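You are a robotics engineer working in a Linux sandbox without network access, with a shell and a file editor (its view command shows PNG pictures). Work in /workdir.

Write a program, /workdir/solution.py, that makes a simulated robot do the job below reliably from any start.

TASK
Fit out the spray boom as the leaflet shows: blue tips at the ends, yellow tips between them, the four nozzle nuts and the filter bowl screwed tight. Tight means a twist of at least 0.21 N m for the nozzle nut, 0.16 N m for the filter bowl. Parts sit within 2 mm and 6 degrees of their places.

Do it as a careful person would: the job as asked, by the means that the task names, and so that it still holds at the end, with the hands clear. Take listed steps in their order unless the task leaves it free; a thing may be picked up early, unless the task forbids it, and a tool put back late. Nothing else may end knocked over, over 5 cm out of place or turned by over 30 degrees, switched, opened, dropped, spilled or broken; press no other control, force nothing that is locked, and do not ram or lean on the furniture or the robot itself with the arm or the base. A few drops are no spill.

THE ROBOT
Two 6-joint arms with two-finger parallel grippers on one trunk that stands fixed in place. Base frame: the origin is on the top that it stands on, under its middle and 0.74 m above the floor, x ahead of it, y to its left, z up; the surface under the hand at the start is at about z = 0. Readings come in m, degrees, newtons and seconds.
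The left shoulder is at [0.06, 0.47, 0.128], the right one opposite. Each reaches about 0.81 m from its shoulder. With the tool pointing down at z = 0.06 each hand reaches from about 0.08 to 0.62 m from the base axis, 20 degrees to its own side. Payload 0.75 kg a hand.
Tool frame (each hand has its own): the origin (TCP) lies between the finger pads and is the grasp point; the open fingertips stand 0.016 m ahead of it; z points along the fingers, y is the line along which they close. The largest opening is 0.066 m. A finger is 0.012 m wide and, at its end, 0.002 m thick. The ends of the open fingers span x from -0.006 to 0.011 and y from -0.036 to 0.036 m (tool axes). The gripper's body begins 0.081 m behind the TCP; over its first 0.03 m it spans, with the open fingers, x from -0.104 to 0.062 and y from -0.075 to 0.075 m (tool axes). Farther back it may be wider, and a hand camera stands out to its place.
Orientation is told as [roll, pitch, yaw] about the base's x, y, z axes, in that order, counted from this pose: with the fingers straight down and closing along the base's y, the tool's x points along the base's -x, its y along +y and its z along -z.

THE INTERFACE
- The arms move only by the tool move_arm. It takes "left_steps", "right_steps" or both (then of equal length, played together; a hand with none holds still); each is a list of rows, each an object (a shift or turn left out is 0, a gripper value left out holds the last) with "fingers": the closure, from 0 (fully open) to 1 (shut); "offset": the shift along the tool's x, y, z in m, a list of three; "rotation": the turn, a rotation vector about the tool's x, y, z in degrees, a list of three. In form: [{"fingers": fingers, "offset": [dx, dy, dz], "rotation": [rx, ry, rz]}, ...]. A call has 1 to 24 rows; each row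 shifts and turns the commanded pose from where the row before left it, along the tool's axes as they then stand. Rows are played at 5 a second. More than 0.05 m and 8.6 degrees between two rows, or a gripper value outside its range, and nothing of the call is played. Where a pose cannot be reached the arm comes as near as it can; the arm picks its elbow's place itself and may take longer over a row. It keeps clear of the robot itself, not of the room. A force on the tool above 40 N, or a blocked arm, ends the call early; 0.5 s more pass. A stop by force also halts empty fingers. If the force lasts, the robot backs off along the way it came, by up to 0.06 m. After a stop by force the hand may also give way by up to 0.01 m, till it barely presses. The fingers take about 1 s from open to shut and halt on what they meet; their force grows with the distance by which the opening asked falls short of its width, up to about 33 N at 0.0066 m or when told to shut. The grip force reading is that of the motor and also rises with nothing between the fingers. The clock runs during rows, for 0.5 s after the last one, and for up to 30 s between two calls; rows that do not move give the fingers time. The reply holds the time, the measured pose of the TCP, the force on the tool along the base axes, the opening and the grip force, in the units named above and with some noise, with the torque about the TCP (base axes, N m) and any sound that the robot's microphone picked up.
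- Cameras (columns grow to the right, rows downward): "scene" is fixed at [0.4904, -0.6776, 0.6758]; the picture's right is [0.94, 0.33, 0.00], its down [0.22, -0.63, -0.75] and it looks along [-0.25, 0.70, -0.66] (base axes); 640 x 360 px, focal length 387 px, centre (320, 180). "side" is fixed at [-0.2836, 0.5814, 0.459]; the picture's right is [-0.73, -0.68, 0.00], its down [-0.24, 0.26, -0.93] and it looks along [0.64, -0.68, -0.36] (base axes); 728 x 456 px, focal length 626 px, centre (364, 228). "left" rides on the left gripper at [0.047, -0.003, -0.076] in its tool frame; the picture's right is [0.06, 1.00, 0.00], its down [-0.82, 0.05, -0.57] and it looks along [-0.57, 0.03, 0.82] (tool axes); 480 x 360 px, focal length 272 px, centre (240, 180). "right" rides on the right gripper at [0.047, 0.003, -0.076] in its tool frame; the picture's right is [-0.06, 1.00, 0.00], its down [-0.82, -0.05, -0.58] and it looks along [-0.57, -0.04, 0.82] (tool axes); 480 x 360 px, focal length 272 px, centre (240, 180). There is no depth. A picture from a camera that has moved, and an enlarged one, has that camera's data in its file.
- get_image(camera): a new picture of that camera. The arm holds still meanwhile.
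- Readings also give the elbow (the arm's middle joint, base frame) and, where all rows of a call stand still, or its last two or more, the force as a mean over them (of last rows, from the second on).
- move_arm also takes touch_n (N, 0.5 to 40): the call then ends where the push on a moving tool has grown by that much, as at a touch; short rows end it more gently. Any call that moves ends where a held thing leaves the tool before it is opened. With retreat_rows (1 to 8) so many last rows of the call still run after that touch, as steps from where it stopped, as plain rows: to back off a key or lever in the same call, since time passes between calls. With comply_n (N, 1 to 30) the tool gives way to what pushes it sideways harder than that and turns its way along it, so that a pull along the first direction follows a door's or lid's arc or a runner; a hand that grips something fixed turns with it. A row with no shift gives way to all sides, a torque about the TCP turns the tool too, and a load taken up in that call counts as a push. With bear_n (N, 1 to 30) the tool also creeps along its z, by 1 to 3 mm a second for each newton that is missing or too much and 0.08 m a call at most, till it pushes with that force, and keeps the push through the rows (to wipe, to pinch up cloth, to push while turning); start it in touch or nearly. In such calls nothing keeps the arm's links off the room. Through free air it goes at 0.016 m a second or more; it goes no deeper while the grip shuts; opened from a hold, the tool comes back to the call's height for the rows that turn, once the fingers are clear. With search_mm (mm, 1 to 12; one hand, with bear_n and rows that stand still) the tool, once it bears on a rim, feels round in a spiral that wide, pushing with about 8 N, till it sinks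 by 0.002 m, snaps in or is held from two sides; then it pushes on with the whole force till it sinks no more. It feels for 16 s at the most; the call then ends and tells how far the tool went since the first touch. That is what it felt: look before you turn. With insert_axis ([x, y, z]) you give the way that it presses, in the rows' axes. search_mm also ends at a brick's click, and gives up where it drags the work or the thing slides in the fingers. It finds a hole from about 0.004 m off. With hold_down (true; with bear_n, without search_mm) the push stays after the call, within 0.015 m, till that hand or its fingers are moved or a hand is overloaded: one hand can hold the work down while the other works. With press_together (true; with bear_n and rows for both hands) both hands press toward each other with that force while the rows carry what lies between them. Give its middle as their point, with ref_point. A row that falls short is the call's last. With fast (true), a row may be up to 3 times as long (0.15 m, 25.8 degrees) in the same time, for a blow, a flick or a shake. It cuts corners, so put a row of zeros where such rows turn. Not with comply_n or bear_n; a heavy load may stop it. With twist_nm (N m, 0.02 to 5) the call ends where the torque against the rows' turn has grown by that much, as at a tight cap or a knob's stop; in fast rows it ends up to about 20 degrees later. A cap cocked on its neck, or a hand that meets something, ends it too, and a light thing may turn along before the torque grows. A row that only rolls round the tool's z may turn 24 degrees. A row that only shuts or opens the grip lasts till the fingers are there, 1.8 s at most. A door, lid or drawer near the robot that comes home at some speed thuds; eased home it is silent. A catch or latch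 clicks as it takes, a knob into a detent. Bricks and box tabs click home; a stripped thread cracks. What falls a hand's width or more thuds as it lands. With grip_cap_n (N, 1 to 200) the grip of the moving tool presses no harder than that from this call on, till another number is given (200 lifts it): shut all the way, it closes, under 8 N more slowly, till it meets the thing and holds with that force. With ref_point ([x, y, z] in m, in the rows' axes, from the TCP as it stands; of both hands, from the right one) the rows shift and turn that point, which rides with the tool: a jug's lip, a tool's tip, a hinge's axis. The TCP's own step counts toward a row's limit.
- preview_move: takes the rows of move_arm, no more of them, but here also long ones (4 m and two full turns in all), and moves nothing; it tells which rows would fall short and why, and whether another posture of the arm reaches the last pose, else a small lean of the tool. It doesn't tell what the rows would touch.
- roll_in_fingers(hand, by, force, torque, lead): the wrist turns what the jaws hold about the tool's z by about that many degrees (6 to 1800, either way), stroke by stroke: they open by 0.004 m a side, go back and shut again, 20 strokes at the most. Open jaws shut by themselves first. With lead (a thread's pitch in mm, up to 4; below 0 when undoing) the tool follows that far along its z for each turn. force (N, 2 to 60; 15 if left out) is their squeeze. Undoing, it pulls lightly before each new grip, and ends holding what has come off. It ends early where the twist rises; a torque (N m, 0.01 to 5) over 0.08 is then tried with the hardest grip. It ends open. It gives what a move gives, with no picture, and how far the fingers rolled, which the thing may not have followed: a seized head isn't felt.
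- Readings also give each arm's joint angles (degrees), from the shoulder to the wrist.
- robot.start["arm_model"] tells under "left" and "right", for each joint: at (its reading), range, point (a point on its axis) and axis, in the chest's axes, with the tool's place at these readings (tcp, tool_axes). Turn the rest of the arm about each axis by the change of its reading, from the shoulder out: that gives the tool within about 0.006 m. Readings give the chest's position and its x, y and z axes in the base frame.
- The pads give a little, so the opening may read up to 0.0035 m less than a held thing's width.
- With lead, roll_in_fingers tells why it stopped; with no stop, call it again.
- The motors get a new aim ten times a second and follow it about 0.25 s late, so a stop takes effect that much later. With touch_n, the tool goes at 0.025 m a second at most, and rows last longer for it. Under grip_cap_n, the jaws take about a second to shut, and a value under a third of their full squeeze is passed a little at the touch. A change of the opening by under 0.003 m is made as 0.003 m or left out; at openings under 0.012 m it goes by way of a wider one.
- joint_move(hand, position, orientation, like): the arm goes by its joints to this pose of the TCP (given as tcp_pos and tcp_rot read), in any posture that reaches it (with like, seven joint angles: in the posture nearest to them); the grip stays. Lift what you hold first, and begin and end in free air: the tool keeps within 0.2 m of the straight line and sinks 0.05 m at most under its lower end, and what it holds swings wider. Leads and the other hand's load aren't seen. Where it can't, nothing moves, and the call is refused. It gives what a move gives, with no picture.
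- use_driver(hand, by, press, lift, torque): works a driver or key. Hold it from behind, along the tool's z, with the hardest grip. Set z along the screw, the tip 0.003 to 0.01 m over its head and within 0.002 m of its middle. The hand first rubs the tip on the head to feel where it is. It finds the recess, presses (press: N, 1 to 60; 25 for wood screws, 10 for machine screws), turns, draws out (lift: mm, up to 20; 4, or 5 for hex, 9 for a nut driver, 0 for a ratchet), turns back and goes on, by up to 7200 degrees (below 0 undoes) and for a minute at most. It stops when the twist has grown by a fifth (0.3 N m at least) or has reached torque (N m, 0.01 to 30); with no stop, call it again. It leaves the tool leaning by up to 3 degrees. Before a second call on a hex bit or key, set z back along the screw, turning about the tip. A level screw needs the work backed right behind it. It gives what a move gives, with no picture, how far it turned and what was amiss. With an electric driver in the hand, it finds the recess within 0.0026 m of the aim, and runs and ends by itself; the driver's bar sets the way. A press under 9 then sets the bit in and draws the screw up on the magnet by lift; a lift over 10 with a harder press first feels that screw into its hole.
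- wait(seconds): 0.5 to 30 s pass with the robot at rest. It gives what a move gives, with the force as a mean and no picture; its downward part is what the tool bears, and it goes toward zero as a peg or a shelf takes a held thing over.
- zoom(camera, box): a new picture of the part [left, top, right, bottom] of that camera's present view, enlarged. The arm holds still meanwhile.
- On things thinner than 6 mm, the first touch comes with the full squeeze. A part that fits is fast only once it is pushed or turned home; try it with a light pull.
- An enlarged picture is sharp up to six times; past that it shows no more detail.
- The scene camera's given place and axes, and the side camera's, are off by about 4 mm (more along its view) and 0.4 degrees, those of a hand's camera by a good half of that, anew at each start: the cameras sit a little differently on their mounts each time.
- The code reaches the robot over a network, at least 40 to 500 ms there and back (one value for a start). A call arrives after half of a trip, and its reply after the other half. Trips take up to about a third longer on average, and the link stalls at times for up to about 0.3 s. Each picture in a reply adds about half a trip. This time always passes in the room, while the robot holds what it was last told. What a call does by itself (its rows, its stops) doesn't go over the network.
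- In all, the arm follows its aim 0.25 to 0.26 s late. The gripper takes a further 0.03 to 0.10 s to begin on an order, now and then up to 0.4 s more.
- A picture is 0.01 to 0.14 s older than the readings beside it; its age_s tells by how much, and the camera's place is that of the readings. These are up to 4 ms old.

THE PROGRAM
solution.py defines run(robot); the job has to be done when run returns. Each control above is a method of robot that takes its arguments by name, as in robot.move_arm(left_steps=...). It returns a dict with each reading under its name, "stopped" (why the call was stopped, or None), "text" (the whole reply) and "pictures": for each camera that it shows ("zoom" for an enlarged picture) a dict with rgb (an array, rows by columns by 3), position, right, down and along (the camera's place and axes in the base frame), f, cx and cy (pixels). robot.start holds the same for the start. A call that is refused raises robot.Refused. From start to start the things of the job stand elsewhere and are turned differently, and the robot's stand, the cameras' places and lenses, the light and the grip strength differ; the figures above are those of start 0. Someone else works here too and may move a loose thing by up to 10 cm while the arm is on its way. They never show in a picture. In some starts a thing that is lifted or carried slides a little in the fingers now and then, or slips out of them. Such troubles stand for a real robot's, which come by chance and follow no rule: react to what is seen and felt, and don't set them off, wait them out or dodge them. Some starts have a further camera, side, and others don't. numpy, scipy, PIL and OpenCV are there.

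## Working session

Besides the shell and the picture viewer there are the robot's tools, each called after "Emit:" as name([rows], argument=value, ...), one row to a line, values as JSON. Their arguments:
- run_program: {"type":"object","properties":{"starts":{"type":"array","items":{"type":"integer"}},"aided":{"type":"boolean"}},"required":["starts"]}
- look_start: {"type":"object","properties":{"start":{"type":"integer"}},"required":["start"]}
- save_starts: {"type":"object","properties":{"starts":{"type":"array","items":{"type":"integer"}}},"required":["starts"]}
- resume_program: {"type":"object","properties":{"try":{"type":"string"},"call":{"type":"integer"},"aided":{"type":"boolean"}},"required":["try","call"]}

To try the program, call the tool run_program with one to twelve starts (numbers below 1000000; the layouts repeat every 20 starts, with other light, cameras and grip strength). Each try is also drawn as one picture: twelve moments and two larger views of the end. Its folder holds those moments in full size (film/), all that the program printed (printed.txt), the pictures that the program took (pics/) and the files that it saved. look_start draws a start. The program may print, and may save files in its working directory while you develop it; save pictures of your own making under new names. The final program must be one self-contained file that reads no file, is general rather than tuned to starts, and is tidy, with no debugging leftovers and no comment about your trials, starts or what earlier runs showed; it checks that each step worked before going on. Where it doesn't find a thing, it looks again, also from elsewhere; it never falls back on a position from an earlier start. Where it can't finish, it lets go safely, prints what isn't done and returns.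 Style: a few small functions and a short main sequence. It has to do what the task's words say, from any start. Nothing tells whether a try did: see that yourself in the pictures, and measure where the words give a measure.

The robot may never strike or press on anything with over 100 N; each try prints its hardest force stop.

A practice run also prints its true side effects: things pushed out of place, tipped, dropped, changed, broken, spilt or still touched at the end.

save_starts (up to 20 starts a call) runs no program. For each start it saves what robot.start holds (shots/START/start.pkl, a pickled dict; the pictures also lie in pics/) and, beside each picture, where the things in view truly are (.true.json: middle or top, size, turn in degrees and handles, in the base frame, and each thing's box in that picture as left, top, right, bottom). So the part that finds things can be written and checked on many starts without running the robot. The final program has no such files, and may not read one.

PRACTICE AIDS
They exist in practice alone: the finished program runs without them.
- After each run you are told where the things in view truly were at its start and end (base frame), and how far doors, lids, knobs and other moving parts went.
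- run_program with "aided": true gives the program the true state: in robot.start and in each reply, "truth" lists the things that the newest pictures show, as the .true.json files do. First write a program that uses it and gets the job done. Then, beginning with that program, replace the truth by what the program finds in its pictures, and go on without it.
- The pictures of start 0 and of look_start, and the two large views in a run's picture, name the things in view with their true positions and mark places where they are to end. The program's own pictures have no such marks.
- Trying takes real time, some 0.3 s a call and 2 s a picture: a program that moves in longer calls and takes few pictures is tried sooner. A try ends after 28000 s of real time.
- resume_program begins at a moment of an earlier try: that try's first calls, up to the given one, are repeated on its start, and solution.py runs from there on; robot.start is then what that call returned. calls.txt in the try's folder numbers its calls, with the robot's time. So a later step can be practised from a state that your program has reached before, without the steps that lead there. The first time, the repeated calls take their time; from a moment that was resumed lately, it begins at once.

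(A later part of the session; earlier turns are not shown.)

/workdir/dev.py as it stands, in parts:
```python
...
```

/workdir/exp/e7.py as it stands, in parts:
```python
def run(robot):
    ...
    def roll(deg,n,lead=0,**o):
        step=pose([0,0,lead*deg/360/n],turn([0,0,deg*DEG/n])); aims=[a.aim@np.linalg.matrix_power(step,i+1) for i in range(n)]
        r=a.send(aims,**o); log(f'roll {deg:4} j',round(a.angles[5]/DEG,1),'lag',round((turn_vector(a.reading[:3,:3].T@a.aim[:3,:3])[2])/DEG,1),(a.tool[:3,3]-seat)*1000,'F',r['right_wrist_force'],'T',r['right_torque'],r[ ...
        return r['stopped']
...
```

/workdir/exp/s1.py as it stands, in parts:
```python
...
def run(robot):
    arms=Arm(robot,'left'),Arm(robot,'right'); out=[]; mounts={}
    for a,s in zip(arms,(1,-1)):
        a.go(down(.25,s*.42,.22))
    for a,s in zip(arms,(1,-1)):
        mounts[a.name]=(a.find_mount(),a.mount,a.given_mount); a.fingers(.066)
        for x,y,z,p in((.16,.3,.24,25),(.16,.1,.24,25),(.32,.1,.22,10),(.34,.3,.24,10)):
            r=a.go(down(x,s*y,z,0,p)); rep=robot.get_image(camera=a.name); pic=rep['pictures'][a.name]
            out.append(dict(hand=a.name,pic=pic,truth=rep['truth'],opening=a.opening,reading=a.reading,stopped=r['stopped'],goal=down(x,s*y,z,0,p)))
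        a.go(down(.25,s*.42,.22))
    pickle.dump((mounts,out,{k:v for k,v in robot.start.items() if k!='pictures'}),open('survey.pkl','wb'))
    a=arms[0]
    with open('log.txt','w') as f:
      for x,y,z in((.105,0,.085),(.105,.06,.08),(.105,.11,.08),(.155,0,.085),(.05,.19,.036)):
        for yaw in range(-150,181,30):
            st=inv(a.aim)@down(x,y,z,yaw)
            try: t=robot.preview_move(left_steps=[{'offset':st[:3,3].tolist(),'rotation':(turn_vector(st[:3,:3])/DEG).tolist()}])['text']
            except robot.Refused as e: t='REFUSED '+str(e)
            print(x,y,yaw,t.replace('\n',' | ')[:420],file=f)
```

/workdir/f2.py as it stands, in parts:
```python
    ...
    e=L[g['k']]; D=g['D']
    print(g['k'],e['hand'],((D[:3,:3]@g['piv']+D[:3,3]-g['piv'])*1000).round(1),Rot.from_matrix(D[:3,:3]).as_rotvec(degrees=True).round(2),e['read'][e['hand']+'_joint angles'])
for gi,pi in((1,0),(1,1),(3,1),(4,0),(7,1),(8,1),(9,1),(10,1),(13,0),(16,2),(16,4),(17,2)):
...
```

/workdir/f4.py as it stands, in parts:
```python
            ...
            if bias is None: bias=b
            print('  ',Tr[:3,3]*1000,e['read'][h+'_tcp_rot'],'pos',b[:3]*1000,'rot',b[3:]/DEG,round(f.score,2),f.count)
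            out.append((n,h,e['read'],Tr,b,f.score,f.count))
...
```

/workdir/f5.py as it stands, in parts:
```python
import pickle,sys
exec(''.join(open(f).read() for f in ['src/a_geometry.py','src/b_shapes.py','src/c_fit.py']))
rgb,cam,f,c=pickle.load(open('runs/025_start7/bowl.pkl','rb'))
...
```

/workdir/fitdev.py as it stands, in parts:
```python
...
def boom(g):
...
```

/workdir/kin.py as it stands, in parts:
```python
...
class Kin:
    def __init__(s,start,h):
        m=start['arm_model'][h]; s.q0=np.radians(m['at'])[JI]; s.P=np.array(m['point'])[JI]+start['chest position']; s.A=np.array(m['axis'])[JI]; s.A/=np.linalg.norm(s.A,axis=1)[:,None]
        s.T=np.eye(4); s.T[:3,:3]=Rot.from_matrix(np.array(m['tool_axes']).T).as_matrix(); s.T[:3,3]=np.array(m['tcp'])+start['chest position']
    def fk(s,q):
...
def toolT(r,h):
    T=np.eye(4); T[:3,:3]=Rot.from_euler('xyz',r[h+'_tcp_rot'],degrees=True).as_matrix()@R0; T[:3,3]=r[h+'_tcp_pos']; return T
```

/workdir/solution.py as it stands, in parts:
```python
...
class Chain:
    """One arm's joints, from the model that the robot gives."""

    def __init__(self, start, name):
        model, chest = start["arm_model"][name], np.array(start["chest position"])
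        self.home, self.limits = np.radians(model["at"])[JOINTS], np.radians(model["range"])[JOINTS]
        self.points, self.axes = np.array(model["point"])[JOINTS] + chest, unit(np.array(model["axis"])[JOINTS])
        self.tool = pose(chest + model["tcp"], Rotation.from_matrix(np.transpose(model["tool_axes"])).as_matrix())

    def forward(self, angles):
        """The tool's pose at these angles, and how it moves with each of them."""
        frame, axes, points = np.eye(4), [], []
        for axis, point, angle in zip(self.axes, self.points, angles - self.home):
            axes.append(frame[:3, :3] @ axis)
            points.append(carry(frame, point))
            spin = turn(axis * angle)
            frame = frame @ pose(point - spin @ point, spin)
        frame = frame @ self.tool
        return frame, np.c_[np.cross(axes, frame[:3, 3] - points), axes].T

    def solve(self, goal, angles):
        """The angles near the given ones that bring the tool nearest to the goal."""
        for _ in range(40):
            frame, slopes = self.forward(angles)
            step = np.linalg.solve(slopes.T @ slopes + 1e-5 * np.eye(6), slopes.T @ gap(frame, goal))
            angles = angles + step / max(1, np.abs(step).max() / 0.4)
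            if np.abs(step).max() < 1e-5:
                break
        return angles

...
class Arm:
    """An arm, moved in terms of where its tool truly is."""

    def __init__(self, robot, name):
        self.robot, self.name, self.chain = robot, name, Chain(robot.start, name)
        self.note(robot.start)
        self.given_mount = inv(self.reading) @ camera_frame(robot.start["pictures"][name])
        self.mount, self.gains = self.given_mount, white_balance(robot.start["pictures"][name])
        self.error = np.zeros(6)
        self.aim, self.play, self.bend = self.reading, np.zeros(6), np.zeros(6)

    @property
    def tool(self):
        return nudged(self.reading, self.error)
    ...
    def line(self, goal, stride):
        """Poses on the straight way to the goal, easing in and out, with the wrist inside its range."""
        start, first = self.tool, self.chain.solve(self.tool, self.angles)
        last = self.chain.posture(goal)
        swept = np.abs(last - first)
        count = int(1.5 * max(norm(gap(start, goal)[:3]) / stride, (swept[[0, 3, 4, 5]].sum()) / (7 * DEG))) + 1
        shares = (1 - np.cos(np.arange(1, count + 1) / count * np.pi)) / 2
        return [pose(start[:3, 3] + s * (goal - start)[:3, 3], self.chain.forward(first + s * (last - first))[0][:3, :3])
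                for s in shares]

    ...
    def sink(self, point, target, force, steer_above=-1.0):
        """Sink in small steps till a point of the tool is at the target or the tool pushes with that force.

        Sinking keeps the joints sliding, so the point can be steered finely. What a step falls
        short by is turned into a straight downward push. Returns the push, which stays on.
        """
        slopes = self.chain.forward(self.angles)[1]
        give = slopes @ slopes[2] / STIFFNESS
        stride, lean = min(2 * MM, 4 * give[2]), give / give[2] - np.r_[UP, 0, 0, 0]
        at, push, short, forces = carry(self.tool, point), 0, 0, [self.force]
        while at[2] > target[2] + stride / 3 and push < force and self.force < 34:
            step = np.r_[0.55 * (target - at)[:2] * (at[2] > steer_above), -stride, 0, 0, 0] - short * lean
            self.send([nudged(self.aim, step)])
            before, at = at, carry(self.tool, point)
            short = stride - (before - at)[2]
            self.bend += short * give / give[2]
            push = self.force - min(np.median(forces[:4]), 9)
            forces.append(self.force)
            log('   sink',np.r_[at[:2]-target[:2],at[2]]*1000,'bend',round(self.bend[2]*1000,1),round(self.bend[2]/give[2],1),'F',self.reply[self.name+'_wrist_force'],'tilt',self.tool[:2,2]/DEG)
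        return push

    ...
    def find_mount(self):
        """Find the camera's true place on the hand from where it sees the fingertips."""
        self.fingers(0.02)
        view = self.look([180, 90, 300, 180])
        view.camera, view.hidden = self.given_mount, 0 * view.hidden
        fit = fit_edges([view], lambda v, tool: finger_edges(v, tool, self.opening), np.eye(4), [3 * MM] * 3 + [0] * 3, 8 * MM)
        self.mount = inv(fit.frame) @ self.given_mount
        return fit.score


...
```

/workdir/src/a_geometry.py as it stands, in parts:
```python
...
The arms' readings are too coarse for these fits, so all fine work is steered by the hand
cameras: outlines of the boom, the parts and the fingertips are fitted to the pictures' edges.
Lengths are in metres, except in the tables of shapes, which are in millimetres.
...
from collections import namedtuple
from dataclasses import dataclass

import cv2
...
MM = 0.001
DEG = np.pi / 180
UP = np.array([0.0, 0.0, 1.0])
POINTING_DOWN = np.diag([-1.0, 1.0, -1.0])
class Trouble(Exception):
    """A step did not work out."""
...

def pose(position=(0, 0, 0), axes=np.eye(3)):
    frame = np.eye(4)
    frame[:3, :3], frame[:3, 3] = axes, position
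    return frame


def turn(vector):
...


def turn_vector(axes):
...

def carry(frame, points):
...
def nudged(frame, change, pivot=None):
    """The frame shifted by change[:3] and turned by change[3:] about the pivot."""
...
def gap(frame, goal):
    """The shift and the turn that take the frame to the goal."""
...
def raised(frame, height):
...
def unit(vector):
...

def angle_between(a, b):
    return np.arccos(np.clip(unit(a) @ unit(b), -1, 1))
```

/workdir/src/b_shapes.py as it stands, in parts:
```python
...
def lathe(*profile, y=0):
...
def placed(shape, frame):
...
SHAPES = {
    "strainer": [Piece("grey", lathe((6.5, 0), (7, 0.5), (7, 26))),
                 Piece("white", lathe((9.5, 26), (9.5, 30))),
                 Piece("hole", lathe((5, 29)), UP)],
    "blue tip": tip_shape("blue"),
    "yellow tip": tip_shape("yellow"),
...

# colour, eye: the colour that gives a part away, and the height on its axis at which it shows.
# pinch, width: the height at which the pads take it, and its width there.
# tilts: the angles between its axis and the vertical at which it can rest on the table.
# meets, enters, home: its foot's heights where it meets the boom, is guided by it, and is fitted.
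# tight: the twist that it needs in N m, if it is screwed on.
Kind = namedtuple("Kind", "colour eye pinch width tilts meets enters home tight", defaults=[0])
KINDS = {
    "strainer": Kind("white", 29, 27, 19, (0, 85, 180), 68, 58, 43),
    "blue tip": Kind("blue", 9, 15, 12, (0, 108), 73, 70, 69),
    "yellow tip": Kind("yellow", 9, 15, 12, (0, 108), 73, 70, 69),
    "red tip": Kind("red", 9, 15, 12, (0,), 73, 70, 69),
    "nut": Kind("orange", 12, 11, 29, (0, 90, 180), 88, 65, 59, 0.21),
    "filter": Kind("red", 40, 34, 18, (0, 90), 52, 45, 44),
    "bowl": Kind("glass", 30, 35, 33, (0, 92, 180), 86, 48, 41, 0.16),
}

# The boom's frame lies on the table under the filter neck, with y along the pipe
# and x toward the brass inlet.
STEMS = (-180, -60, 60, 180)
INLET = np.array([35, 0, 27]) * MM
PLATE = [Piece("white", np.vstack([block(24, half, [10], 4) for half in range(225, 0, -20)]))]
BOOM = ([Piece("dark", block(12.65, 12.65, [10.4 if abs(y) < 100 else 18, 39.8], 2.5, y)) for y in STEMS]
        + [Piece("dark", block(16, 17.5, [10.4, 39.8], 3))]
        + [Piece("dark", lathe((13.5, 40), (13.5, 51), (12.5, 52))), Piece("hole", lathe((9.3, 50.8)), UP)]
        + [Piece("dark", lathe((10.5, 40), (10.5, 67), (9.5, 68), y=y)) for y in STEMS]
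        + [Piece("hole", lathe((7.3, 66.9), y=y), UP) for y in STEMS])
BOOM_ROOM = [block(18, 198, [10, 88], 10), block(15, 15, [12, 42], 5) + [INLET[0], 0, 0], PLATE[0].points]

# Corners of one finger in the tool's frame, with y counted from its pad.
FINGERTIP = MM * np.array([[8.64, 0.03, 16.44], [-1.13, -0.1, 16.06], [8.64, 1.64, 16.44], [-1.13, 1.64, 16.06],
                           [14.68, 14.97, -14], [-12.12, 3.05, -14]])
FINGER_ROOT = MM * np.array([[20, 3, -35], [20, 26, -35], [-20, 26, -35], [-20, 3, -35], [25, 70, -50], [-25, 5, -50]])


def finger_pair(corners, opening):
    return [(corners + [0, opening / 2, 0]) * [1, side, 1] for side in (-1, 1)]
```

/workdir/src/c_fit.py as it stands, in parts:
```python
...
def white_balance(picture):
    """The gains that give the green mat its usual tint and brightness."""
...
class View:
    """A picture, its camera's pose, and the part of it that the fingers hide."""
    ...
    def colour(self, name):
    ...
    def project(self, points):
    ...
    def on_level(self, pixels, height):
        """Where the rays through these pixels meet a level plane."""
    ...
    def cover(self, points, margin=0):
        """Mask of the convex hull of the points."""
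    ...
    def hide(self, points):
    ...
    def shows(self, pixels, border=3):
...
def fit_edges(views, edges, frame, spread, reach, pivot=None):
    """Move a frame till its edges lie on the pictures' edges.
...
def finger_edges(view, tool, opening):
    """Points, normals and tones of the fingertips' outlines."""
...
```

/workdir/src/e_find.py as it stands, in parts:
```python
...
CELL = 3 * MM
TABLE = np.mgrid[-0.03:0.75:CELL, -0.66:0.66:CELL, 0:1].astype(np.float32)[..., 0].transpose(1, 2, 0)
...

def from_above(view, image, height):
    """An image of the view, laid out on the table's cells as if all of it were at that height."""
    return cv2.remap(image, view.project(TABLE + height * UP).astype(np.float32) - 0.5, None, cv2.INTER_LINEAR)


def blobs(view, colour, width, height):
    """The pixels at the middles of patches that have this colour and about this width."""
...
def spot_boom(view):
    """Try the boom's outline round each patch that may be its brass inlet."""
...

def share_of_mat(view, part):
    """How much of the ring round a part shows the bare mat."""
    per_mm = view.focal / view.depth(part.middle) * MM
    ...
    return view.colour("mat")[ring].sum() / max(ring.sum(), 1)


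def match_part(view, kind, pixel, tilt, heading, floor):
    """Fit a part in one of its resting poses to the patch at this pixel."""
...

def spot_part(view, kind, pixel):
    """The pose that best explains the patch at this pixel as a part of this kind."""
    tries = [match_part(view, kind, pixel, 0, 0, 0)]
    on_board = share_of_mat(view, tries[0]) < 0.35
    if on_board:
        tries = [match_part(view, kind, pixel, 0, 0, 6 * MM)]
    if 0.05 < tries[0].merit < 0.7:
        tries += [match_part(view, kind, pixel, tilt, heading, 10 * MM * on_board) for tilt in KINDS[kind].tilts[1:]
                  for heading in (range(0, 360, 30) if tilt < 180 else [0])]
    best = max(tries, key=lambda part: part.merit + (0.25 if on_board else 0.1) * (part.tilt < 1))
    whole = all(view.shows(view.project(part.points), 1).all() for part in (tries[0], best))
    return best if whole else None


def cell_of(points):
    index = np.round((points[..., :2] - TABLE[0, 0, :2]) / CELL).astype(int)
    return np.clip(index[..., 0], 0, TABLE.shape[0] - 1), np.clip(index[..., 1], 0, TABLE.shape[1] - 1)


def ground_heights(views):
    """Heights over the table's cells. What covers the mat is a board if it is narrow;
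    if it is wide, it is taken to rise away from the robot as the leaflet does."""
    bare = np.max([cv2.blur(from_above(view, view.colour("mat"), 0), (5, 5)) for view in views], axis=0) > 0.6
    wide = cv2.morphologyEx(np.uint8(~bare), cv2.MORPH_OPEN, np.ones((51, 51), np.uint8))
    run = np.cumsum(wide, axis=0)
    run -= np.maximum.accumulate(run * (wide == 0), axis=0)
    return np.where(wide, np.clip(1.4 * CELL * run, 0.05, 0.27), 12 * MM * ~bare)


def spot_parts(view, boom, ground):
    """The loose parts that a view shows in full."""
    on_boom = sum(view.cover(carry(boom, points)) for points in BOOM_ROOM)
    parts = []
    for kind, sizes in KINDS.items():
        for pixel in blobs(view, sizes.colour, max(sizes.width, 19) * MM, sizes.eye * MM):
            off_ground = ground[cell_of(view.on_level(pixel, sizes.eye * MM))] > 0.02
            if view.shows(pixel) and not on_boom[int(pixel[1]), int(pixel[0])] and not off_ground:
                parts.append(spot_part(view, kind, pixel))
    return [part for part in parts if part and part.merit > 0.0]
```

```bash
cd /workdir && mkdir -p old && cp -r src old/src1 && python3 - <<'E'
s=open('src/a_geometry.py').read()
s=s.replace("from dataclasses import dataclass\n","from copy import copy\nfrom dataclasses import dataclass\n")
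s=s.replace('''def angle_between(a, b):
    return np.arccos(np.clip(unit(a) @ unit(b), -1, 1))
''','''def degrees_between(a, b):
    return np.arccos(np.clip((unit(a) * unit(b)).sum(-1), -1, 1)) / DEG


def down(x, y, z, yaw=0, pitch=0):
    return pose([x, y, z], turn(yaw * DEG * UP) @ turn([0, pitch * DEG, 0]) @ POINTING_DOWN)
''')
open('src/a_geometry.py','w').write(s)

s=open('src/b_shapes.py').read()
a=s.index('# colour, eye'); b=s.index("# The boom's frame")
s=s[:a]+'''# colour, eye: the colour that gives a part away, and the height on its axis at which it shows.
# pinch, width: the height at which the pads take it, and its width there.
# tilts: the angles between its axis and the vertical at which it can rest on the table.
# meets, guided, enters, home: its foot's heights where it first passes something on the boom,
#     where the boom begins to guide it, where it may be let go, and where it is fitted.
# push: the force in N with which it is put in while it is held.
# press: the fingers' opening for pressing it home. tight: the twist in N m, if it is screwed on.
Kind = namedtuple("Kind", "colour eye pinch width tilts meets guided enters home push press tight")
KINDS = {
    "strainer": Kind("white", 29, 26, 19, (0, 85, 180), 68, 67, 62, 43, 8, 12.5, 0),
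    "blue tip": Kind("blue", 9, 16, 12, (0, 108), 73, 72, 69, 69, 12, 0, 0),
    "yellow tip": Kind("yellow", 9, 16, 12, (0, 108), 73, 72, 69, 69, 12, 0, 0),
    "red tip": Kind("red", 9, 16, 12, (0,), 73, 72, 69, 69, 12, 0, 0),
    "nut": Kind("orange", 12, 11, 29, (0, 90, 180), 88, 69, 65, 59, 5, 0, 0.21),
    "filter": Kind("red", 40, 34, 18, (0, 90), 52, 51, 47, 44, 15, 0, 0),
    "bowl": Kind("glass", 30, 35, 33, (0, 92, 180), 86, 53, 48, 41, 5, 0, 0.16),
}


@dataclass(eq=False)
class Part:
    kind: str
    frame: np.ndarray
    merit: float = 0

    @property
    def sizes(self):
        return KINDS[self.kind]

    @property
    def shape(self):
        return placed(SHAPES[self.kind], self.frame)

    @property
    def points(self):
        return np.vstack([piece.points for piece in self.shape])

    @property
    def middle(self):
        return carry(self.frame, UP * self.sizes.pinch * MM)

    @property
    def tilt(self):
        return degrees_between(self.frame[:3, 2], UP)


def resting(kind, tilt, heading):
    """The frame of a part that rests on the table with its middle over the origin."""
    part = Part(kind, pose(axes=turn(heading * DEG * UP) @ turn([0, tilt * DEG, 0])))
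    return pose(-np.r_[part.middle[:2], part.points[:, 2].min()]) @ part.frame


def attitudes(kind, step):
    """The tilts and headings at which a part can rest, upright first."""
    return [(tilt, heading) for tilt in KINDS[kind].tilts for heading in range(0, 360 if tilt % 180 else 1, step)]


'''+s[b:]
open('src/b_shapes.py','w').write(s)
E
cat > src/d_arm.py <<'E'
# ---------------------------------------------------------------- the arms

JOINTS = [0, 1, 3, 4, 5, 6]
SLACK = np.array([0.12, 0.7, 0.45, 0.12, 0.25, 0.15]) * DEG
STIFFNESS = 370
FULL_OPENING = 0.066
CRUISE = 0.16


class Chain:
    """One arm's joints, from the model that the robot gives."""

    def __init__(self, start, name):
        model, chest = start["arm_model"][name], np.array(start["chest position"])
        self.home = np.radians(model["at"])[JOINTS]
        self.points, self.axes = np.array(model["point"])[JOINTS] + chest, unit(np.array(model["axis"])[JOINTS])
        self.tool = pose(chest + model["tcp"], Rotation.from_matrix(np.transpose(model["tool_axes"])).as_matrix())
        self.shoulder, elbow, wrist = self.points[[1, 2, 4]]
        self.span, self.hand = norm(elbow - self.shoulder) + norm(wrist - elbow), norm(self.tool[:3, 3] - wrist)

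    def forward(self, angles):
        """The tool's pose at these angles, and how it moves with each of them."""
        frame, axes, points = np.eye(4), [], []
        for axis, point, angle in zip(self.axes, self.points, angles - self.home):
            axes.append(frame[:3, :3] @ axis)
            points.append(carry(frame, point))
            spin = turn(axis * angle)
            frame = frame @ pose(point - spin @ point, spin)
        frame = frame @ self.tool
        return frame, np.c_[np.cross(axes, frame[:3, 3] - points), axes].T

    def solve(self, goal, angles):
        """The angles near the given ones that bring the tool nearest to the goal."""
        for _ in range(40):
            frame, slopes = self.forward(angles)
            step = np.linalg.solve(slopes.T @ slopes + 1e-5 * np.eye(6), slopes.T @ gap(frame, goal))
            angles = angles + step / max(1, np.abs(step).max() / 0.4)
            if np.abs(step).max() < 1e-5:
                break
        return angles

    def posture(self, goal):
        """The angles for a pose, with the elbow up and the wrist bent forward."""
        wrist = self.wrist(goal)
        angles = self.home.copy()
        angles[0] = np.arctan2(wrist[1], wrist[0]) * self.axes[0, 2]
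        angles[3:] = np.radians(self.wrist_angles(goal)) * np.sign([self.axes[3] @ self.axes[3], 1, 1])
        return self.solve(goal, angles)

    def wrist(self, tools):
        return tools[..., :3, 3] - self.hand * tools[..., :3, 2] - self.shoulder

    def strain(self, tools):
        """The cost of each pose: it grows as the arm stretches, and is infinite out of reach."""
        wrist = self.wrist(tools)
        stretch = norm(wrist, axis=-1) / self.span
        side = unit(np.cross(UP, wrist))
        forearm = wrist - np.cross(unit(wrist), side) * self.span * np.sqrt(np.maximum(1 - stretch ** 2, 0))[..., None]
        hinge, bend = np.cross(forearm, tools[..., :3, 2]), degrees_between(forearm, tools[..., :3, 2])
        within = ((stretch < 0.975) & (norm(wrist[..., :2], axis=-1) > 0.2) & (bend > 20) & (bend < 116)
                  & (degrees_between(hinge, side) < 80) & (degrees_between(hinge, tools[..., :3, 1]) < 160))
        return np.where(within, 0.5 * np.exp((stretch - 0.975) / 0.02), np.inf)

    def drawn_in(self, tool):
        """The pose, shifted toward the shoulder if it is out of reach."""
        wrist = self.wrist(tool)
        beyond = norm(wrist[:2]) - np.sqrt((0.98 * self.span) ** 2 - wrist[2] ** 2)
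        return pose(-max(beyond, 0) * unit(wrist * [1, 1, 0])) @ tool


def camera_frame(picture):
    axes = np.c_[picture["right"], picture["down"], picture["along"]]
    return pose(picture["position"], Rotation.from_matrix(axes).as_matrix())


class Arm:
    """An arm, moved in terms of where its tool truly is.

    That differs from its reading by a bias in each joint and a small remaining error.
    The part that it holds is kept in the tool's frame.
    """

    def __init__(self, robot, name):
        self.robot, self.name, self.chain = robot, name, Chain(robot.start, name)
        self.side = np.sign(self.chain.shoulder[1])
        self.note(robot.start)
        self.aim = self.chain.forward(self.angles)[0]
        self.mount = self.given_mount = inv(self.aim) @ camera_frame(robot.start["pictures"][name])
        self.gains = white_balance(robot.start["pictures"][name])
        self.bias, self.error, self.play, self.bend = np.zeros((4, 6))
        self.held, self.shut = None, False

    @property
    def tool(self):
        return nudged(self.chain.forward(self.angles + self.bias)[0], self.error)

    @property
    def load(self):
        return Part(self.held.kind, self.tool @ self.held.frame)

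    def note(self, reply):
        axes = Rotation.from_euler("xyz", reply[self.name + "_tcp_rot"], degrees=True).as_matrix()
        reading = pose(reply[self.name + "_tcp_pos"], axes @ POINTING_DOWN)
        self.angles = self.chain.solve(reading, np.radians(reply[self.name + "_joint angles"])[JOINTS])
        self.opening, self.force = reply[self.name + "_width"], reply[self.name + "_wrist_force"][2]
        self.twist = reply[self.name + "_torque"][2]

    def correct(self, tool):
        """Take note that the tool was seen to be at this pose."""
        reading, slopes = self.chain.forward(self.angles)
        weighed = slopes.T / np.repeat([5 * MM, 0.5 * DEG], 3) ** 2
        self.bias = np.linalg.solve(weighed @ slopes + np.eye(6) / (2 * DEG) ** 2, weighed @ gap(reading, tool))
        self.error = gap(self.chain.forward(self.angles + self.bias)[0], tool)

    def play_rows(self, rows):
        reply = self.robot.move_arm(**{self.name + "_steps": rows})
        self.note(reply)
        if reply["stopped"]:
            self.aim = self.chain.forward(self.angles)[0]
            self.play, self.bend = np.zeros((2, 6))
            raise Trouble(f"the {self.name} arm was stopped: {reply['stopped']}")

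    def send(self, aims):
        for first in range(0, len(aims), 24):
            batch = aims[first:first + 24]
            steps = inv([self.aim] + batch[:-1]) @ batch
            before, self.aim = self.aim, batch[-1]
            try:
                self.play_rows([{"offset": step[:3, 3].tolist(), "rotation": (turn_vector(step[:3, :3]) / DEG).tolist()}
                                for step in steps])
            except self.robot.Refused as refusal:
                self.aim = before
                raise Trouble(f"the {self.name} arm refused to move: {refusal}") from refusal

    def line(self, goal, stride):
        """Poses on the straight way to the goal, easing in and out, with the wrist inside its range."""
        start, first, last = self.tool, self.angles + self.bias, self.chain.posture(goal)
        swept = np.abs(last - first)[[0, 3, 4, 5]].sum()
        count = int(1.6 * max(norm(gap(start, goal)[:3]) / stride, swept / (7 * DEG))) + 1
        return [pose((start + share * (goal - start))[:3, 3], self.chain.forward(first + share * (last - first))[0][:3, :3])
                for share in (1 - np.cos(np.arange(1, count + 1) / count * np.pi)) / 2]

    def go(self, goal, stride=0.03):
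        """Move in a straight line. Each joint is sent ahead by its sag and by its slack."""
        angles = self.angles + self.bias
        lead = self.chain.solve(self.aim, self.angles) - angles - SLACK * self.play
        aims, self.bend = [], np.zeros(6)
        for frame in self.line(self.chain.drawn_in(goal), stride):
            before, angles = angles, self.chain.solve(nudged(self.chain.drawn_in(frame), -self.error), angles)
            self.play = np.clip(self.play + (angles - before) / (0.02 * DEG), -1, 1)
            aims.append(self.chain.forward(angles + lead + SLACK * self.play)[0])
        self.send(aims)

    def rise(self, height=CRUISE):
        if self.tool[2, 3] < height - 0.01:
            self.go(raised(self.tool, height - self.tool[2, 3]), 0.02)

    def travel(self, goal):
        """Go to above a pose, over everything on the table."""
        self.rise()
        self.go(raised(goal, max(CRUISE - goal[2, 3], 0)))

    def park(self):
        if self.side * self.tool[1, 3] < 0.38:
            self.travel(down(0.28, self.side * 0.42, 0.2))

    def sink(self, point, target, force, steer_above=-1.0):
        """Sink in small steps till a point of the tool is at the target or the tool pushes with that force.

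        Sinking keeps the joints sliding, so the point can be steered finely. What a step falls
        short by is turned into a straight downward push, which stays on till unload.
        """
        slopes = self.chain.forward(self.angles)[1]
        give = slopes @ slopes[2] / STIFFNESS
        stride, lean = min(2 * MM, 4 * give[2]), give / give[2] - np.r_[UP, 0, 0, 0]
        at, push, short, forces = carry(self.tool, point), 0, 0, [self.force]
        while at[2] > target[2] + stride / 3 and push < force and self.force < 34 and len(forces) < 80:
            step = np.r_[0.55 * (target - at)[:2] * (at[2] > steer_above), -stride, 0, 0, 0] - short * lean
            self.send([nudged(self.aim, step)])
            before, at = at, carry(self.tool, point)
            short = stride - (before - at)[2]
            self.bend = self.bend + short * give / give[2]
            push = self.force - min(np.median(forces[:4]), 9)
            forces.append(self.force)

    def unload(self):
        if self.bend[2] > 0:
            self.send([nudged(self.aim, self.bend * share) for share in (0.5, 1)])
        self.bend = np.zeros(6)

    def roll(self, degrees, lead=0.0):
        """Turn about the tool's axis, going forward by lead for each full turn."""
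        shares = np.linspace(0, degrees, int(abs(degrees) / 22) + 2)[1:]
        self.send([self.aim @ pose(lead * share / 360 * UP, turn(share * DEG * UP)) for share in shares])

    def fingers(self, opening):
        self.shut = opening == 0
        self.play_rows([{"fingers": float(np.clip(1 - opening / FULL_OPENING, 0, 1))}])

    def look(self, around=None):
        """A picture from the hand's camera, enlarged round the given points if there are any."""
        if around is None:
            picture = self.lens = self.robot.get_image(camera=self.name)["pictures"][self.name]
        else:
            box = View(self.lens, self.tool @ self.mount, self.gains).box_round(around)
            picture = self.robot.zoom(camera=self.name, box=box)["pictures"]["zoom"]
        self.angles = self.chain.solve(camera_frame(picture) @ inv(self.given_mount), self.angles)
        view = View(picture, self.tool @ self.mount, self.gains)
        for corners in finger_pair(np.vstack([FINGERTIP, FINGER_ROOT]), self.opening):
            view.hide(carry(self.tool, corners))
        return view

    def find_mount(self):
        """Find the camera's true place on the hand from where it sees the fingertips."""
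        self.fingers(0.02)
        view = self.look(carry(self.tool, np.vstack(finger_pair(FINGERTIP[:4], self.opening))))
        view.camera, view.hidden = self.given_mount, 0 * view.hidden
        fit = fit_edges([view], lambda view, tool: finger_edges(view, tool, self.opening), np.eye(4),
                        [3 * MM] * 3 + [0] * 3, 8 * MM)
        if fit.score > 0.6:
            self.mount = inv(fit.frame) @ self.given_mount


E
python3 -c "
import pickle,numpy as np
d=pickle.load(open('shots/0/start.pkl','rb'))
for k,v in d['arm_model']['right'].items(): print(k,np.array(v).tolist())"
```

```text
at [53.01, 22.55, 0.0, 57.91, 0.03, 100.5, 52.77]
range [[-175.0, 175.0], [-104.0, 70.0], [0.0, 0.0], [2.0, 178.0], [-175.0, 175.0], [-105.0, 126.0], [-175.0, 175.0]]
point [[0.06, -0.47, -0.048], [0.06, -0.47, 0.0], [0.06, -0.47, 0.0], [0.1623, -0.3342, 0.2543], [0.281, -0.1766, 0.2874], [0.3403, -0.0979, 0.304], [0.3392, -0.0992, 0.1993]]
axis [[0.0, 0.0, 1.0], [-0.7988, 0.6016, 0.0], [0.0, 0.0, 0.0], [-0.7988, 0.6016, 0.0], [0.5933, 0.7877, 0.1658], [-0.7988, 0.6015, 0.0005], [-0.0104, -0.0131, -0.9999]]
slides [False, False, False, False, False, False, False]
tcp [0.3383, -0.1005, 0.1043]
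tool_axes [[-0.9999, -0.0035, 0.0097], [-0.0036, 0.9999, -0.013], [-0.0096, -0.0131, -0.9999]]
```

```bash
cd /workdir && python3 - <<'E'
s=open('src/d_arm.py').read()
a=s.index('    def posture'); b=s.index('    def wrist(')
s=s[:a]+'''    def posture(self, goal):
        """The angles for a pose, with the elbow up and the wrist bent forward."""
        wrist, angles = self.wrist(goal), self.home.copy()
        angles[0] = np.arctan2(wrist[1], wrist[0]) * self.axes[0, 2]
        frame, slopes = self.forward(angles)
        angles[5] += gap(frame, goal)[3:] @ slopes[3:, 5]
        angles = self.solve(goal, angles)
        angles[5] = (angles[5] + np.pi) % (2 * np.pi) - np.pi
        return angles

'''+s[b:]
s=s.replace('''        self.aim = self.chain.forward(self.angles)[0]
        self.mount = self.given_mount = inv(self.aim) @ camera_frame(robot.start["pictures"][name])
        self.gains = white_balance(robot.start["pictures"][name])
''','''        self.aim, self.first_picture = self.chain.forward(self.angles)[0], robot.start["pictures"][name]
        self.mount = self.given_mount = inv(self.aim) @ camera_frame(self.first_picture)
        self.gains = white_balance(self.first_picture)
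''')
s=s.replace('''            picture = self.lens = self.robot.get_image(camera=self.name)["pictures"][self.name]
        else:
            box = View(self.lens, self.tool @ self.mount, self.gains).box_round(around)
''','''            picture = self.robot.get_image(camera=self.name)["pictures"][self.name]
        else:
            box = zoom_box(self.first_picture, carry(inv(self.tool @ self.mount), around))
''')
s=s.replace('''class Arm:
''','''def zoom_box(picture, points):
    """The part of a camera's picture that holds these points of its frame, with a margin."""
    size = np.array(picture["rgb"].shape[1::-1])
    pixels = points[:, :2] / points[:, 2:] * picture["f"] + [picture["cx"], picture["cy"]]
    half = size / 2 * np.clip(((np.ptp(pixels, axis=0) + 70) / size).max(), 0.3, 1)
    middle = np.clip((pixels.min(0) + pixels.max(0)) / 2, half, size - half)
    return np.r_[middle - half, middle + half].astype(int).tolist()


class Arm:
''')
open('src/d_arm.py','w').write(s)

s=open('src/e_find.py').read()
a=s.index('@dataclass'); b=s.index('def from_above')
s=s[:a]+s[b:]
a=s.index('def resting'); b=s.index('def share_of_mat')
s=s[:a]+s[b:]
a=s.index('def spot_part(');
s=s[:a]+'''def spot_part(view, kind, pixel):
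    """The pose that best explains the patch at this pixel as a part of this kind."""
    first = match_part(view, kind, pixel, 0, 0, 0)
    on_board = share_of_mat(view, first) < 0.35
    if on_board:
        first = match_part(view, kind, pixel, 0, 0, 6 * MM)
    others = attitudes(kind, 30)[1:] if first.merit < 0.7 else []
    tries = [first] + [match_part(view, kind, pixel, tilt, heading, 10 * MM * on_board) for tilt, heading in others]
    best = max(tries, key=lambda part: part.merit + (0.25 if on_board else 0.1) * (part is first))
    whole = all(view.shows(view.project(part.points), 1).all() for part in (first, best))
    misplaced = kind == ("filter" if on_board else "red tip")
    return Part(kind, best.frame, best.merit * whole * (0.6 if misplaced else 1))


def spot_parts(view, boom, ground):
    """The loose parts that a view shows in full."""
    on_boom = sum(view.cover(carry(boom, points)) for points in BOOM_ROOM)
    parts = []
    for kind, sizes in KINDS.items():
        for pixel in blobs(view, sizes.colour, max(sizes.width, 19) * MM, sizes.eye * MM):
            on_leaflet = ground[cell_of(view.on_level(pixel, sizes.eye * MM))] > 0.02
            if view.shows(pixel) and not on_boom[int(pixel[1]), int(pixel[0])] and not on_leaflet:
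                parts.append(spot_part(view, kind, pixel))
    return [part for part in parts if part.merit > 0.43]


def distinct(parts):
    """The parts without those that take up the same room as an earlier one."""
    kept = []
    for part in parts:
        reach = 18 * MM + part.sizes.width * MM / 4
        if all(norm((part.points.mean(0) - other.points.mean(0))[:2]) > reach for other in kept):
            kept.append(part)
    return kept


def by_merit(parts):
    return sorted(parts, key=lambda part: -part.merit)


def cell_of(points):
    index = np.round((points[..., :2] - TABLE[0, 0, :2]) / CELL).astype(int)
    return np.clip(index[..., 0], 0, TABLE.shape[0] - 1), np.clip(index[..., 1], 0, TABLE.shape[1] - 1)


def ground_heights(views):
    """Heights over the table's cells. What covers the mat is a board if it is narrow.
    If it is wide, it is taken to rise away from the robot as the leaflet does."""
    bare = np.max([cv2.blur(from_above(view, view.colour("mat"), 0), (5, 5)) for view in views], axis=0) > 0.6
    wide = cv2.morphologyEx(np.uint8(~bare), cv2.MORPH_OPEN, np.ones((51, 51), np.uint8))
    depth = np.cumsum(wide, axis=0)
    depth -= np.maximum.accumulate(depth * (wide == 0), axis=0)
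    return np.where(wide, np.clip(1.4 * CELL * depth, 0.05, 0.27), 11 * MM * ~bare)


'''
open('src/e_find.py','w').write(s)
E
cat > src/f_plan.py <<'E'
# ---------------------------------------------------------------- planning

LEVEL = 6 * MM
MAST = [lathe((55, 0), (55, 110)), lathe((30, 0), (30, 270)) - [0.015, 0, 0]]
LEANS = np.arange(-180, 180, 10)
SPINS = np.arange(-180, 180, 15)
PAD = 10 * MM
SPOTS = np.array([pose([x, y, 0]) for x in np.arange(0.1, 0.43, 0.025) for y in np.arange(-0.2, 0.21, 0.025)])

Move = namedtuple("Move", "cost arm part grip put")


class Room:
    """How far each place is from the nearest thing that stands as high."""

    def __init__(self, ground, solids):
        heights = ground.copy()
        for points in solids:
            hull = cv2.convexHull(np.int32(cell_of(points)[::-1]).T.copy())
            heights = np.maximum(heights, points[:, 2].max() * cv2.fillConvexPoly(np.zeros(heights.shape), hull, 1))
        self.gaps = CELL * np.array([cv2.distanceTransform(np.uint8(heights <= level), cv2.DIST_L2, 3).clip(0, 99)
                                     for level in np.arange(0, 0.28, LEVEL)])

    def gap(self, points):
        level = np.clip(points[..., 2] / LEVEL, 0, len(self.gaps) - 1).astype(int)
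        return self.gaps[(level,) + cell_of(points)] * (points[..., 2] > 0)

    def clutter(self, tools, opening):
        """The cost of each pose: about 1 for each corner of the hand that would touch something."""
        fingers = finger_pair(np.vstack([FINGERTIP[2:], FINGERTIP[2:4] / 2 + FINGERTIP[4:] / 2, FINGER_ROOT[1:3]]), opening)
        corners = np.vstack(fingers + [HAND])
        points = corners @ tools[..., :3, :3].swapaxes(-1, -2) + tools[..., None, :3, 3]
        return np.exp(-self.gap(points) / np.clip(5 * MM - 0.06 * corners[:, 2], 0, 12 * MM)).sum(-1)


def straddle(kind):
    """The fingers' opening for going down round a part."""
    return (KINDS[kind].width + 18) * MM


@cache
def grips(kind):
    """The tool's poses in a part's frame, for each lean against its axis and each spin about it."""
    return np.array([[pose(KINDS[kind].pinch * MM * UP, turn(spin * DEG * UP) @ turn([0, lean * DEG, 0]))
                      @ pose(PAD * UP, POINTING_DOWN) for spin in SPINS] for lean in LEANS])


def grip_costs(room, arm, part, shifts):
    """The cost of holding a part, by its shift, the lean and the spin."""
    tools = part.frame @ grips(part.kind)
    usable = (np.abs(tools[..., 2, 1]) < 0.1) & (tools[..., 2, 2] < -0.45)
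    tools = shifts[:, None] @ tools[usable]
    cost = arm.chain.strain(tools) + arm.chain.strain(pose(0.035 * UP) @ tools)
    cost += 2 * (1 + tools[..., 2, 2]) + 0.2 * (1 + tools[..., 0, 0])
    cost[np.isfinite(cost)] += room.clutter(tools[np.isfinite(cost)], straddle(part.kind))
    costs = np.full((len(shifts),) + usable.shape, np.inf, np.float32)
    costs[:, usable] = cost
    return costs


def seat_strain(arm, kind, seat):
    sizes = KINDS[kind]
    return arm.chain.strain(down(*seat[:2, 3], (sizes.meets + sizes.pinch + 20) * MM + PAD))


def plan_relays(room, arms, kind, direct):
    """For each arm and lean: the cost still to come once a part is held so, and where to put it down.

    Putting a part down and taking it again passes it to the other arm, or stands it up.
    """
    rests = [Part(kind, resting(kind, tilt, heading)) for tilt, heading in attitudes(kind, 15)]
    ends = np.array([[carry(rest.frame, [0, 0, 0]), rest.middle] for rest in rests]) * [1, 1, 0] + MM * UP
    gaps = room.gap(ends[:, None] + SPOTS[:, None, :3, 3]).min(-1) - KINDS[kind].width * MM / 2
    crowding = np.where(gaps > 6 * MM, 1 + 4 * np.exp(-gaps / (8 * MM)), np.inf)
    costs = np.array([[grip_costs(room, arm, rest, SPOTS) for rest in rests] for arm in arms])
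    least, to_come = costs.min(-1), direct
    for _ in range(3):
        resting_cost = (least + to_come[:, None, None]).min(axis=(0, 3)) + crowding
        puts = least + resting_cost[..., None]
        to_come = np.minimum(direct, puts.min(axis=(1, 2)))

    def where(arm, lean):
        rest, spot = np.unravel_index(puts[arm, ..., lean].argmin(), crowding.shape)
        frame = SPOTS[spot] @ rests[rest].frame
        return frame, frame @ grips(kind)[lean, costs[arm, rest, spot, lean].argmin()]

    return to_come, where


def plan(bench, kind, seat):
    """The first move of the cheapest way to bring a part of this kind to the seat."""
    direct = np.array([np.where(LEANS == 0, 2 * seat_strain(arm, kind, seat), np.inf) for arm in bench.arms])
    parts = [part for part in bench.loose if part.kind == kind]
    if not parts:
        raise Trouble(f"no loose {kind} is in sight")
    costs = np.array([[grip_costs(room, arm, part, np.eye(4)[None])[0] + 0.5 * norm(gap(arm.tool, part.frame)[:2])
                       for arm in bench.arms] for part in parts for room in [bench.room(without=part)]])
    to_come, where = direct, None
    if (costs + direct[..., None]).min() > 1.5:
        to_come, where = plan_relays(bench.room(), bench.arms, kind, direct)
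    costs = costs + to_come[..., None]
    if not np.isfinite(costs.min()):
        raise Trouble(f"no {kind} is within reach")
    part, arm, lean, spin = np.unravel_index(costs.argmin(), costs.shape)
    put = where(arm, lean) if to_come[arm, lean] < direct[arm, lean] else None
    return Move(costs.min(), bench.arms[arm], parts[part], grips(kind)[lean, spin], put)


E
python3 - <<'E'
s=open('/workdir/src/a_geometry.py').read()
s=s.replace("from dataclasses import dataclass\n","from dataclasses import dataclass\nfrom functools import cache\n")
open('/workdir/src/a_geometry.py','w').write(s)
s=open('/workdir/src/b_shapes.py').read()
s=s.replace('''

def finger_pair''','''HAND = MM * np.array([[x, y, -75] for x in (-104, -52, 0, 62) for y in (-75, -25, 25, 75)]
                     + [[x, y, z] for x in (-45, 45) for y in (-35, 35) for z in (-150, -220)] + [[-110, 0, -130]])


def finger_pair''')
open('/workdir/src/b_shapes.py','w').write(s)
E
cat > t7.py <<'E'
from dbg import *
st=pickle.load(open('shots/0/start.pkl','rb')); rng=np.random.default_rng(0)
for h in('left','right'):
    ch=Chain(st,h); Q=[]; bad=0
    for i in range(4000):
        T=down(rng.uniform(.03,.6),rng.uniform(-.45,.45),rng.uniform(.01,.2),rng.uniform(-180,180),rng.uniform(-62,62))
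        if np.isfinite(ch.strain(T)):
            q=ch.posture(T); Q.append(q/DEG); bad+=norm(gap(ch.forward(q)[0],T))>1e-4
    Q=np.array(Q); print(h,len(Q),bad,Q.min(0),Q.max(0),ch.span,ch.hand, (Q[:,4]<0).sum())
E
python3 --version; python3 t7.py
```

```text
Python 3.13.15
left 1443 0 [ -41.11  -28.89   37.37  -80.83   19.74 -160.13] [146.83  61.81 152.02  80.19 115.89 160.32] 0.6059346256848235 0.19972105547487976 0
right 1434 0 [ -27.61  -29.75   37.15  -80.62   19.81 -159.55] [126.46  65.38 150.59  77.24 115.54 159.53] 0.6058872967434061 0.19972693859367094 0
```

```bash
cd /workdir && cat > src/g_bench.py <<'E'
# ---------------------------------------------------------------- knowing the bench

# Places to look from with the left hand, as x, y, z, yaw and pitch; the right hand mirrors them.
STATIONS = np.array([[0.16, 0.08, 0.24, 0, 25], [0.16, 0.3, 0.24, 0, 25], [0.34, 0.3, 0.24, 0, 10], [0.32, 0.1, 0.22, 0, 10]])
SECOND_LOOKS = np.array([[0, 0, 0, 0, 0], [0, -0.07, 0, 0, 8], [0.02, 0.07, 0, 0, -8]])


class Bench:
    """Both arms, and what they have seen."""

    def __init__(self, robot):
        self.arms = [Arm(robot, "left"), Arm(robot, "right")]
        self.boom, self.ground, self.loose, self.fitted, self.surveys = None, None, [], [], 0

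    def use(self, arm):
        for other in self.arms:
            if other is not arm:
                other.park()

    def look_from(self, arm, tool):
        self.use(arm)
        arm.travel(tool)
        if arm.opening < FULL_OPENING - 3 * MM:
            arm.fingers(FULL_OPENING)
        return arm.look()

    def stations(self, arm, round_number):
        shift = SECOND_LOOKS[round_number % len(SECOND_LOOKS)]
        return [down(*station * [1, arm.side, 1, 1, 1]) for station in STATIONS + shift]

    def over_boom(self, arm, boom):
        along = boom[:3, 1] * np.sign(boom[1, 1])
        return down(*(boom[:3, 3] + 0.14 * arm.side * along)[:2], 0.19)

    def sight_boom(self, arm, stations):
        for station in stations:
            fit = spot_boom(self.look_from(arm, station))
            if fit:
                return fit.frame
        raise Trouble("the boom is not in sight")

    def find_boom(self):
        """Find the boom, and tie both arms to it where each of them sees it."""
        stations = [station for round_number in (1, 0, 2) for station in self.stations(self.arms[0], round_number)]
        rough, seen, read = self.sight_boom(self.arms[0], stations), [], []
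        for arm in self.arms:
            nearby = [pose([x, y * arm.side, 0]) @ self.over_boom(arm, rough) for x, y in ((0, 0), (0.03, -0.06))]
            self.use(arm)
            arm.travel(nearby[0])
            arm.find_mount()
            seen.append(inv(self.sight_boom(arm, nearby)) @ arm.tool)
            read.append(arm.tool)
            arm.correct(arm.tool)

    def survey(self):
        """Look the table over for loose parts and for what is in the way."""
        views = [self.look_from(arm, station) for arm in self.arms
                 for station in [self.over_boom(arm, self.boom)] + self.stations(arm, self.surveys)]
        self.surveys += 1
        self.ground = ground_heights(views)
        self.loose = distinct(by_merit(part for view in views for part in spot_parts(view, self.boom, self.ground)))

    def refresh(self, view):
        """Take over the parts that a new view shows, and return them."""
        seen = distinct(by_merit(spot_parts(view, self.boom, self.ground)))
        self.loose = distinct(seen + self.loose)
        return seen

    def landmarks(self):
        """The boom, and what shows of the parts on it."""
        return placed(BOOM, self.boom) + [piece for part in self.fitted for piece in part.shape[not part.sizes.tight:]]

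    def room(self, without=None):
        solids = MAST + [carry(self.boom, PIPE)] + [piece.points for piece in self.landmarks()]
        return Room(self.ground, solids + [part.points for part in self.loose if part is not without])
E
echo
```

```text
(no output)
```

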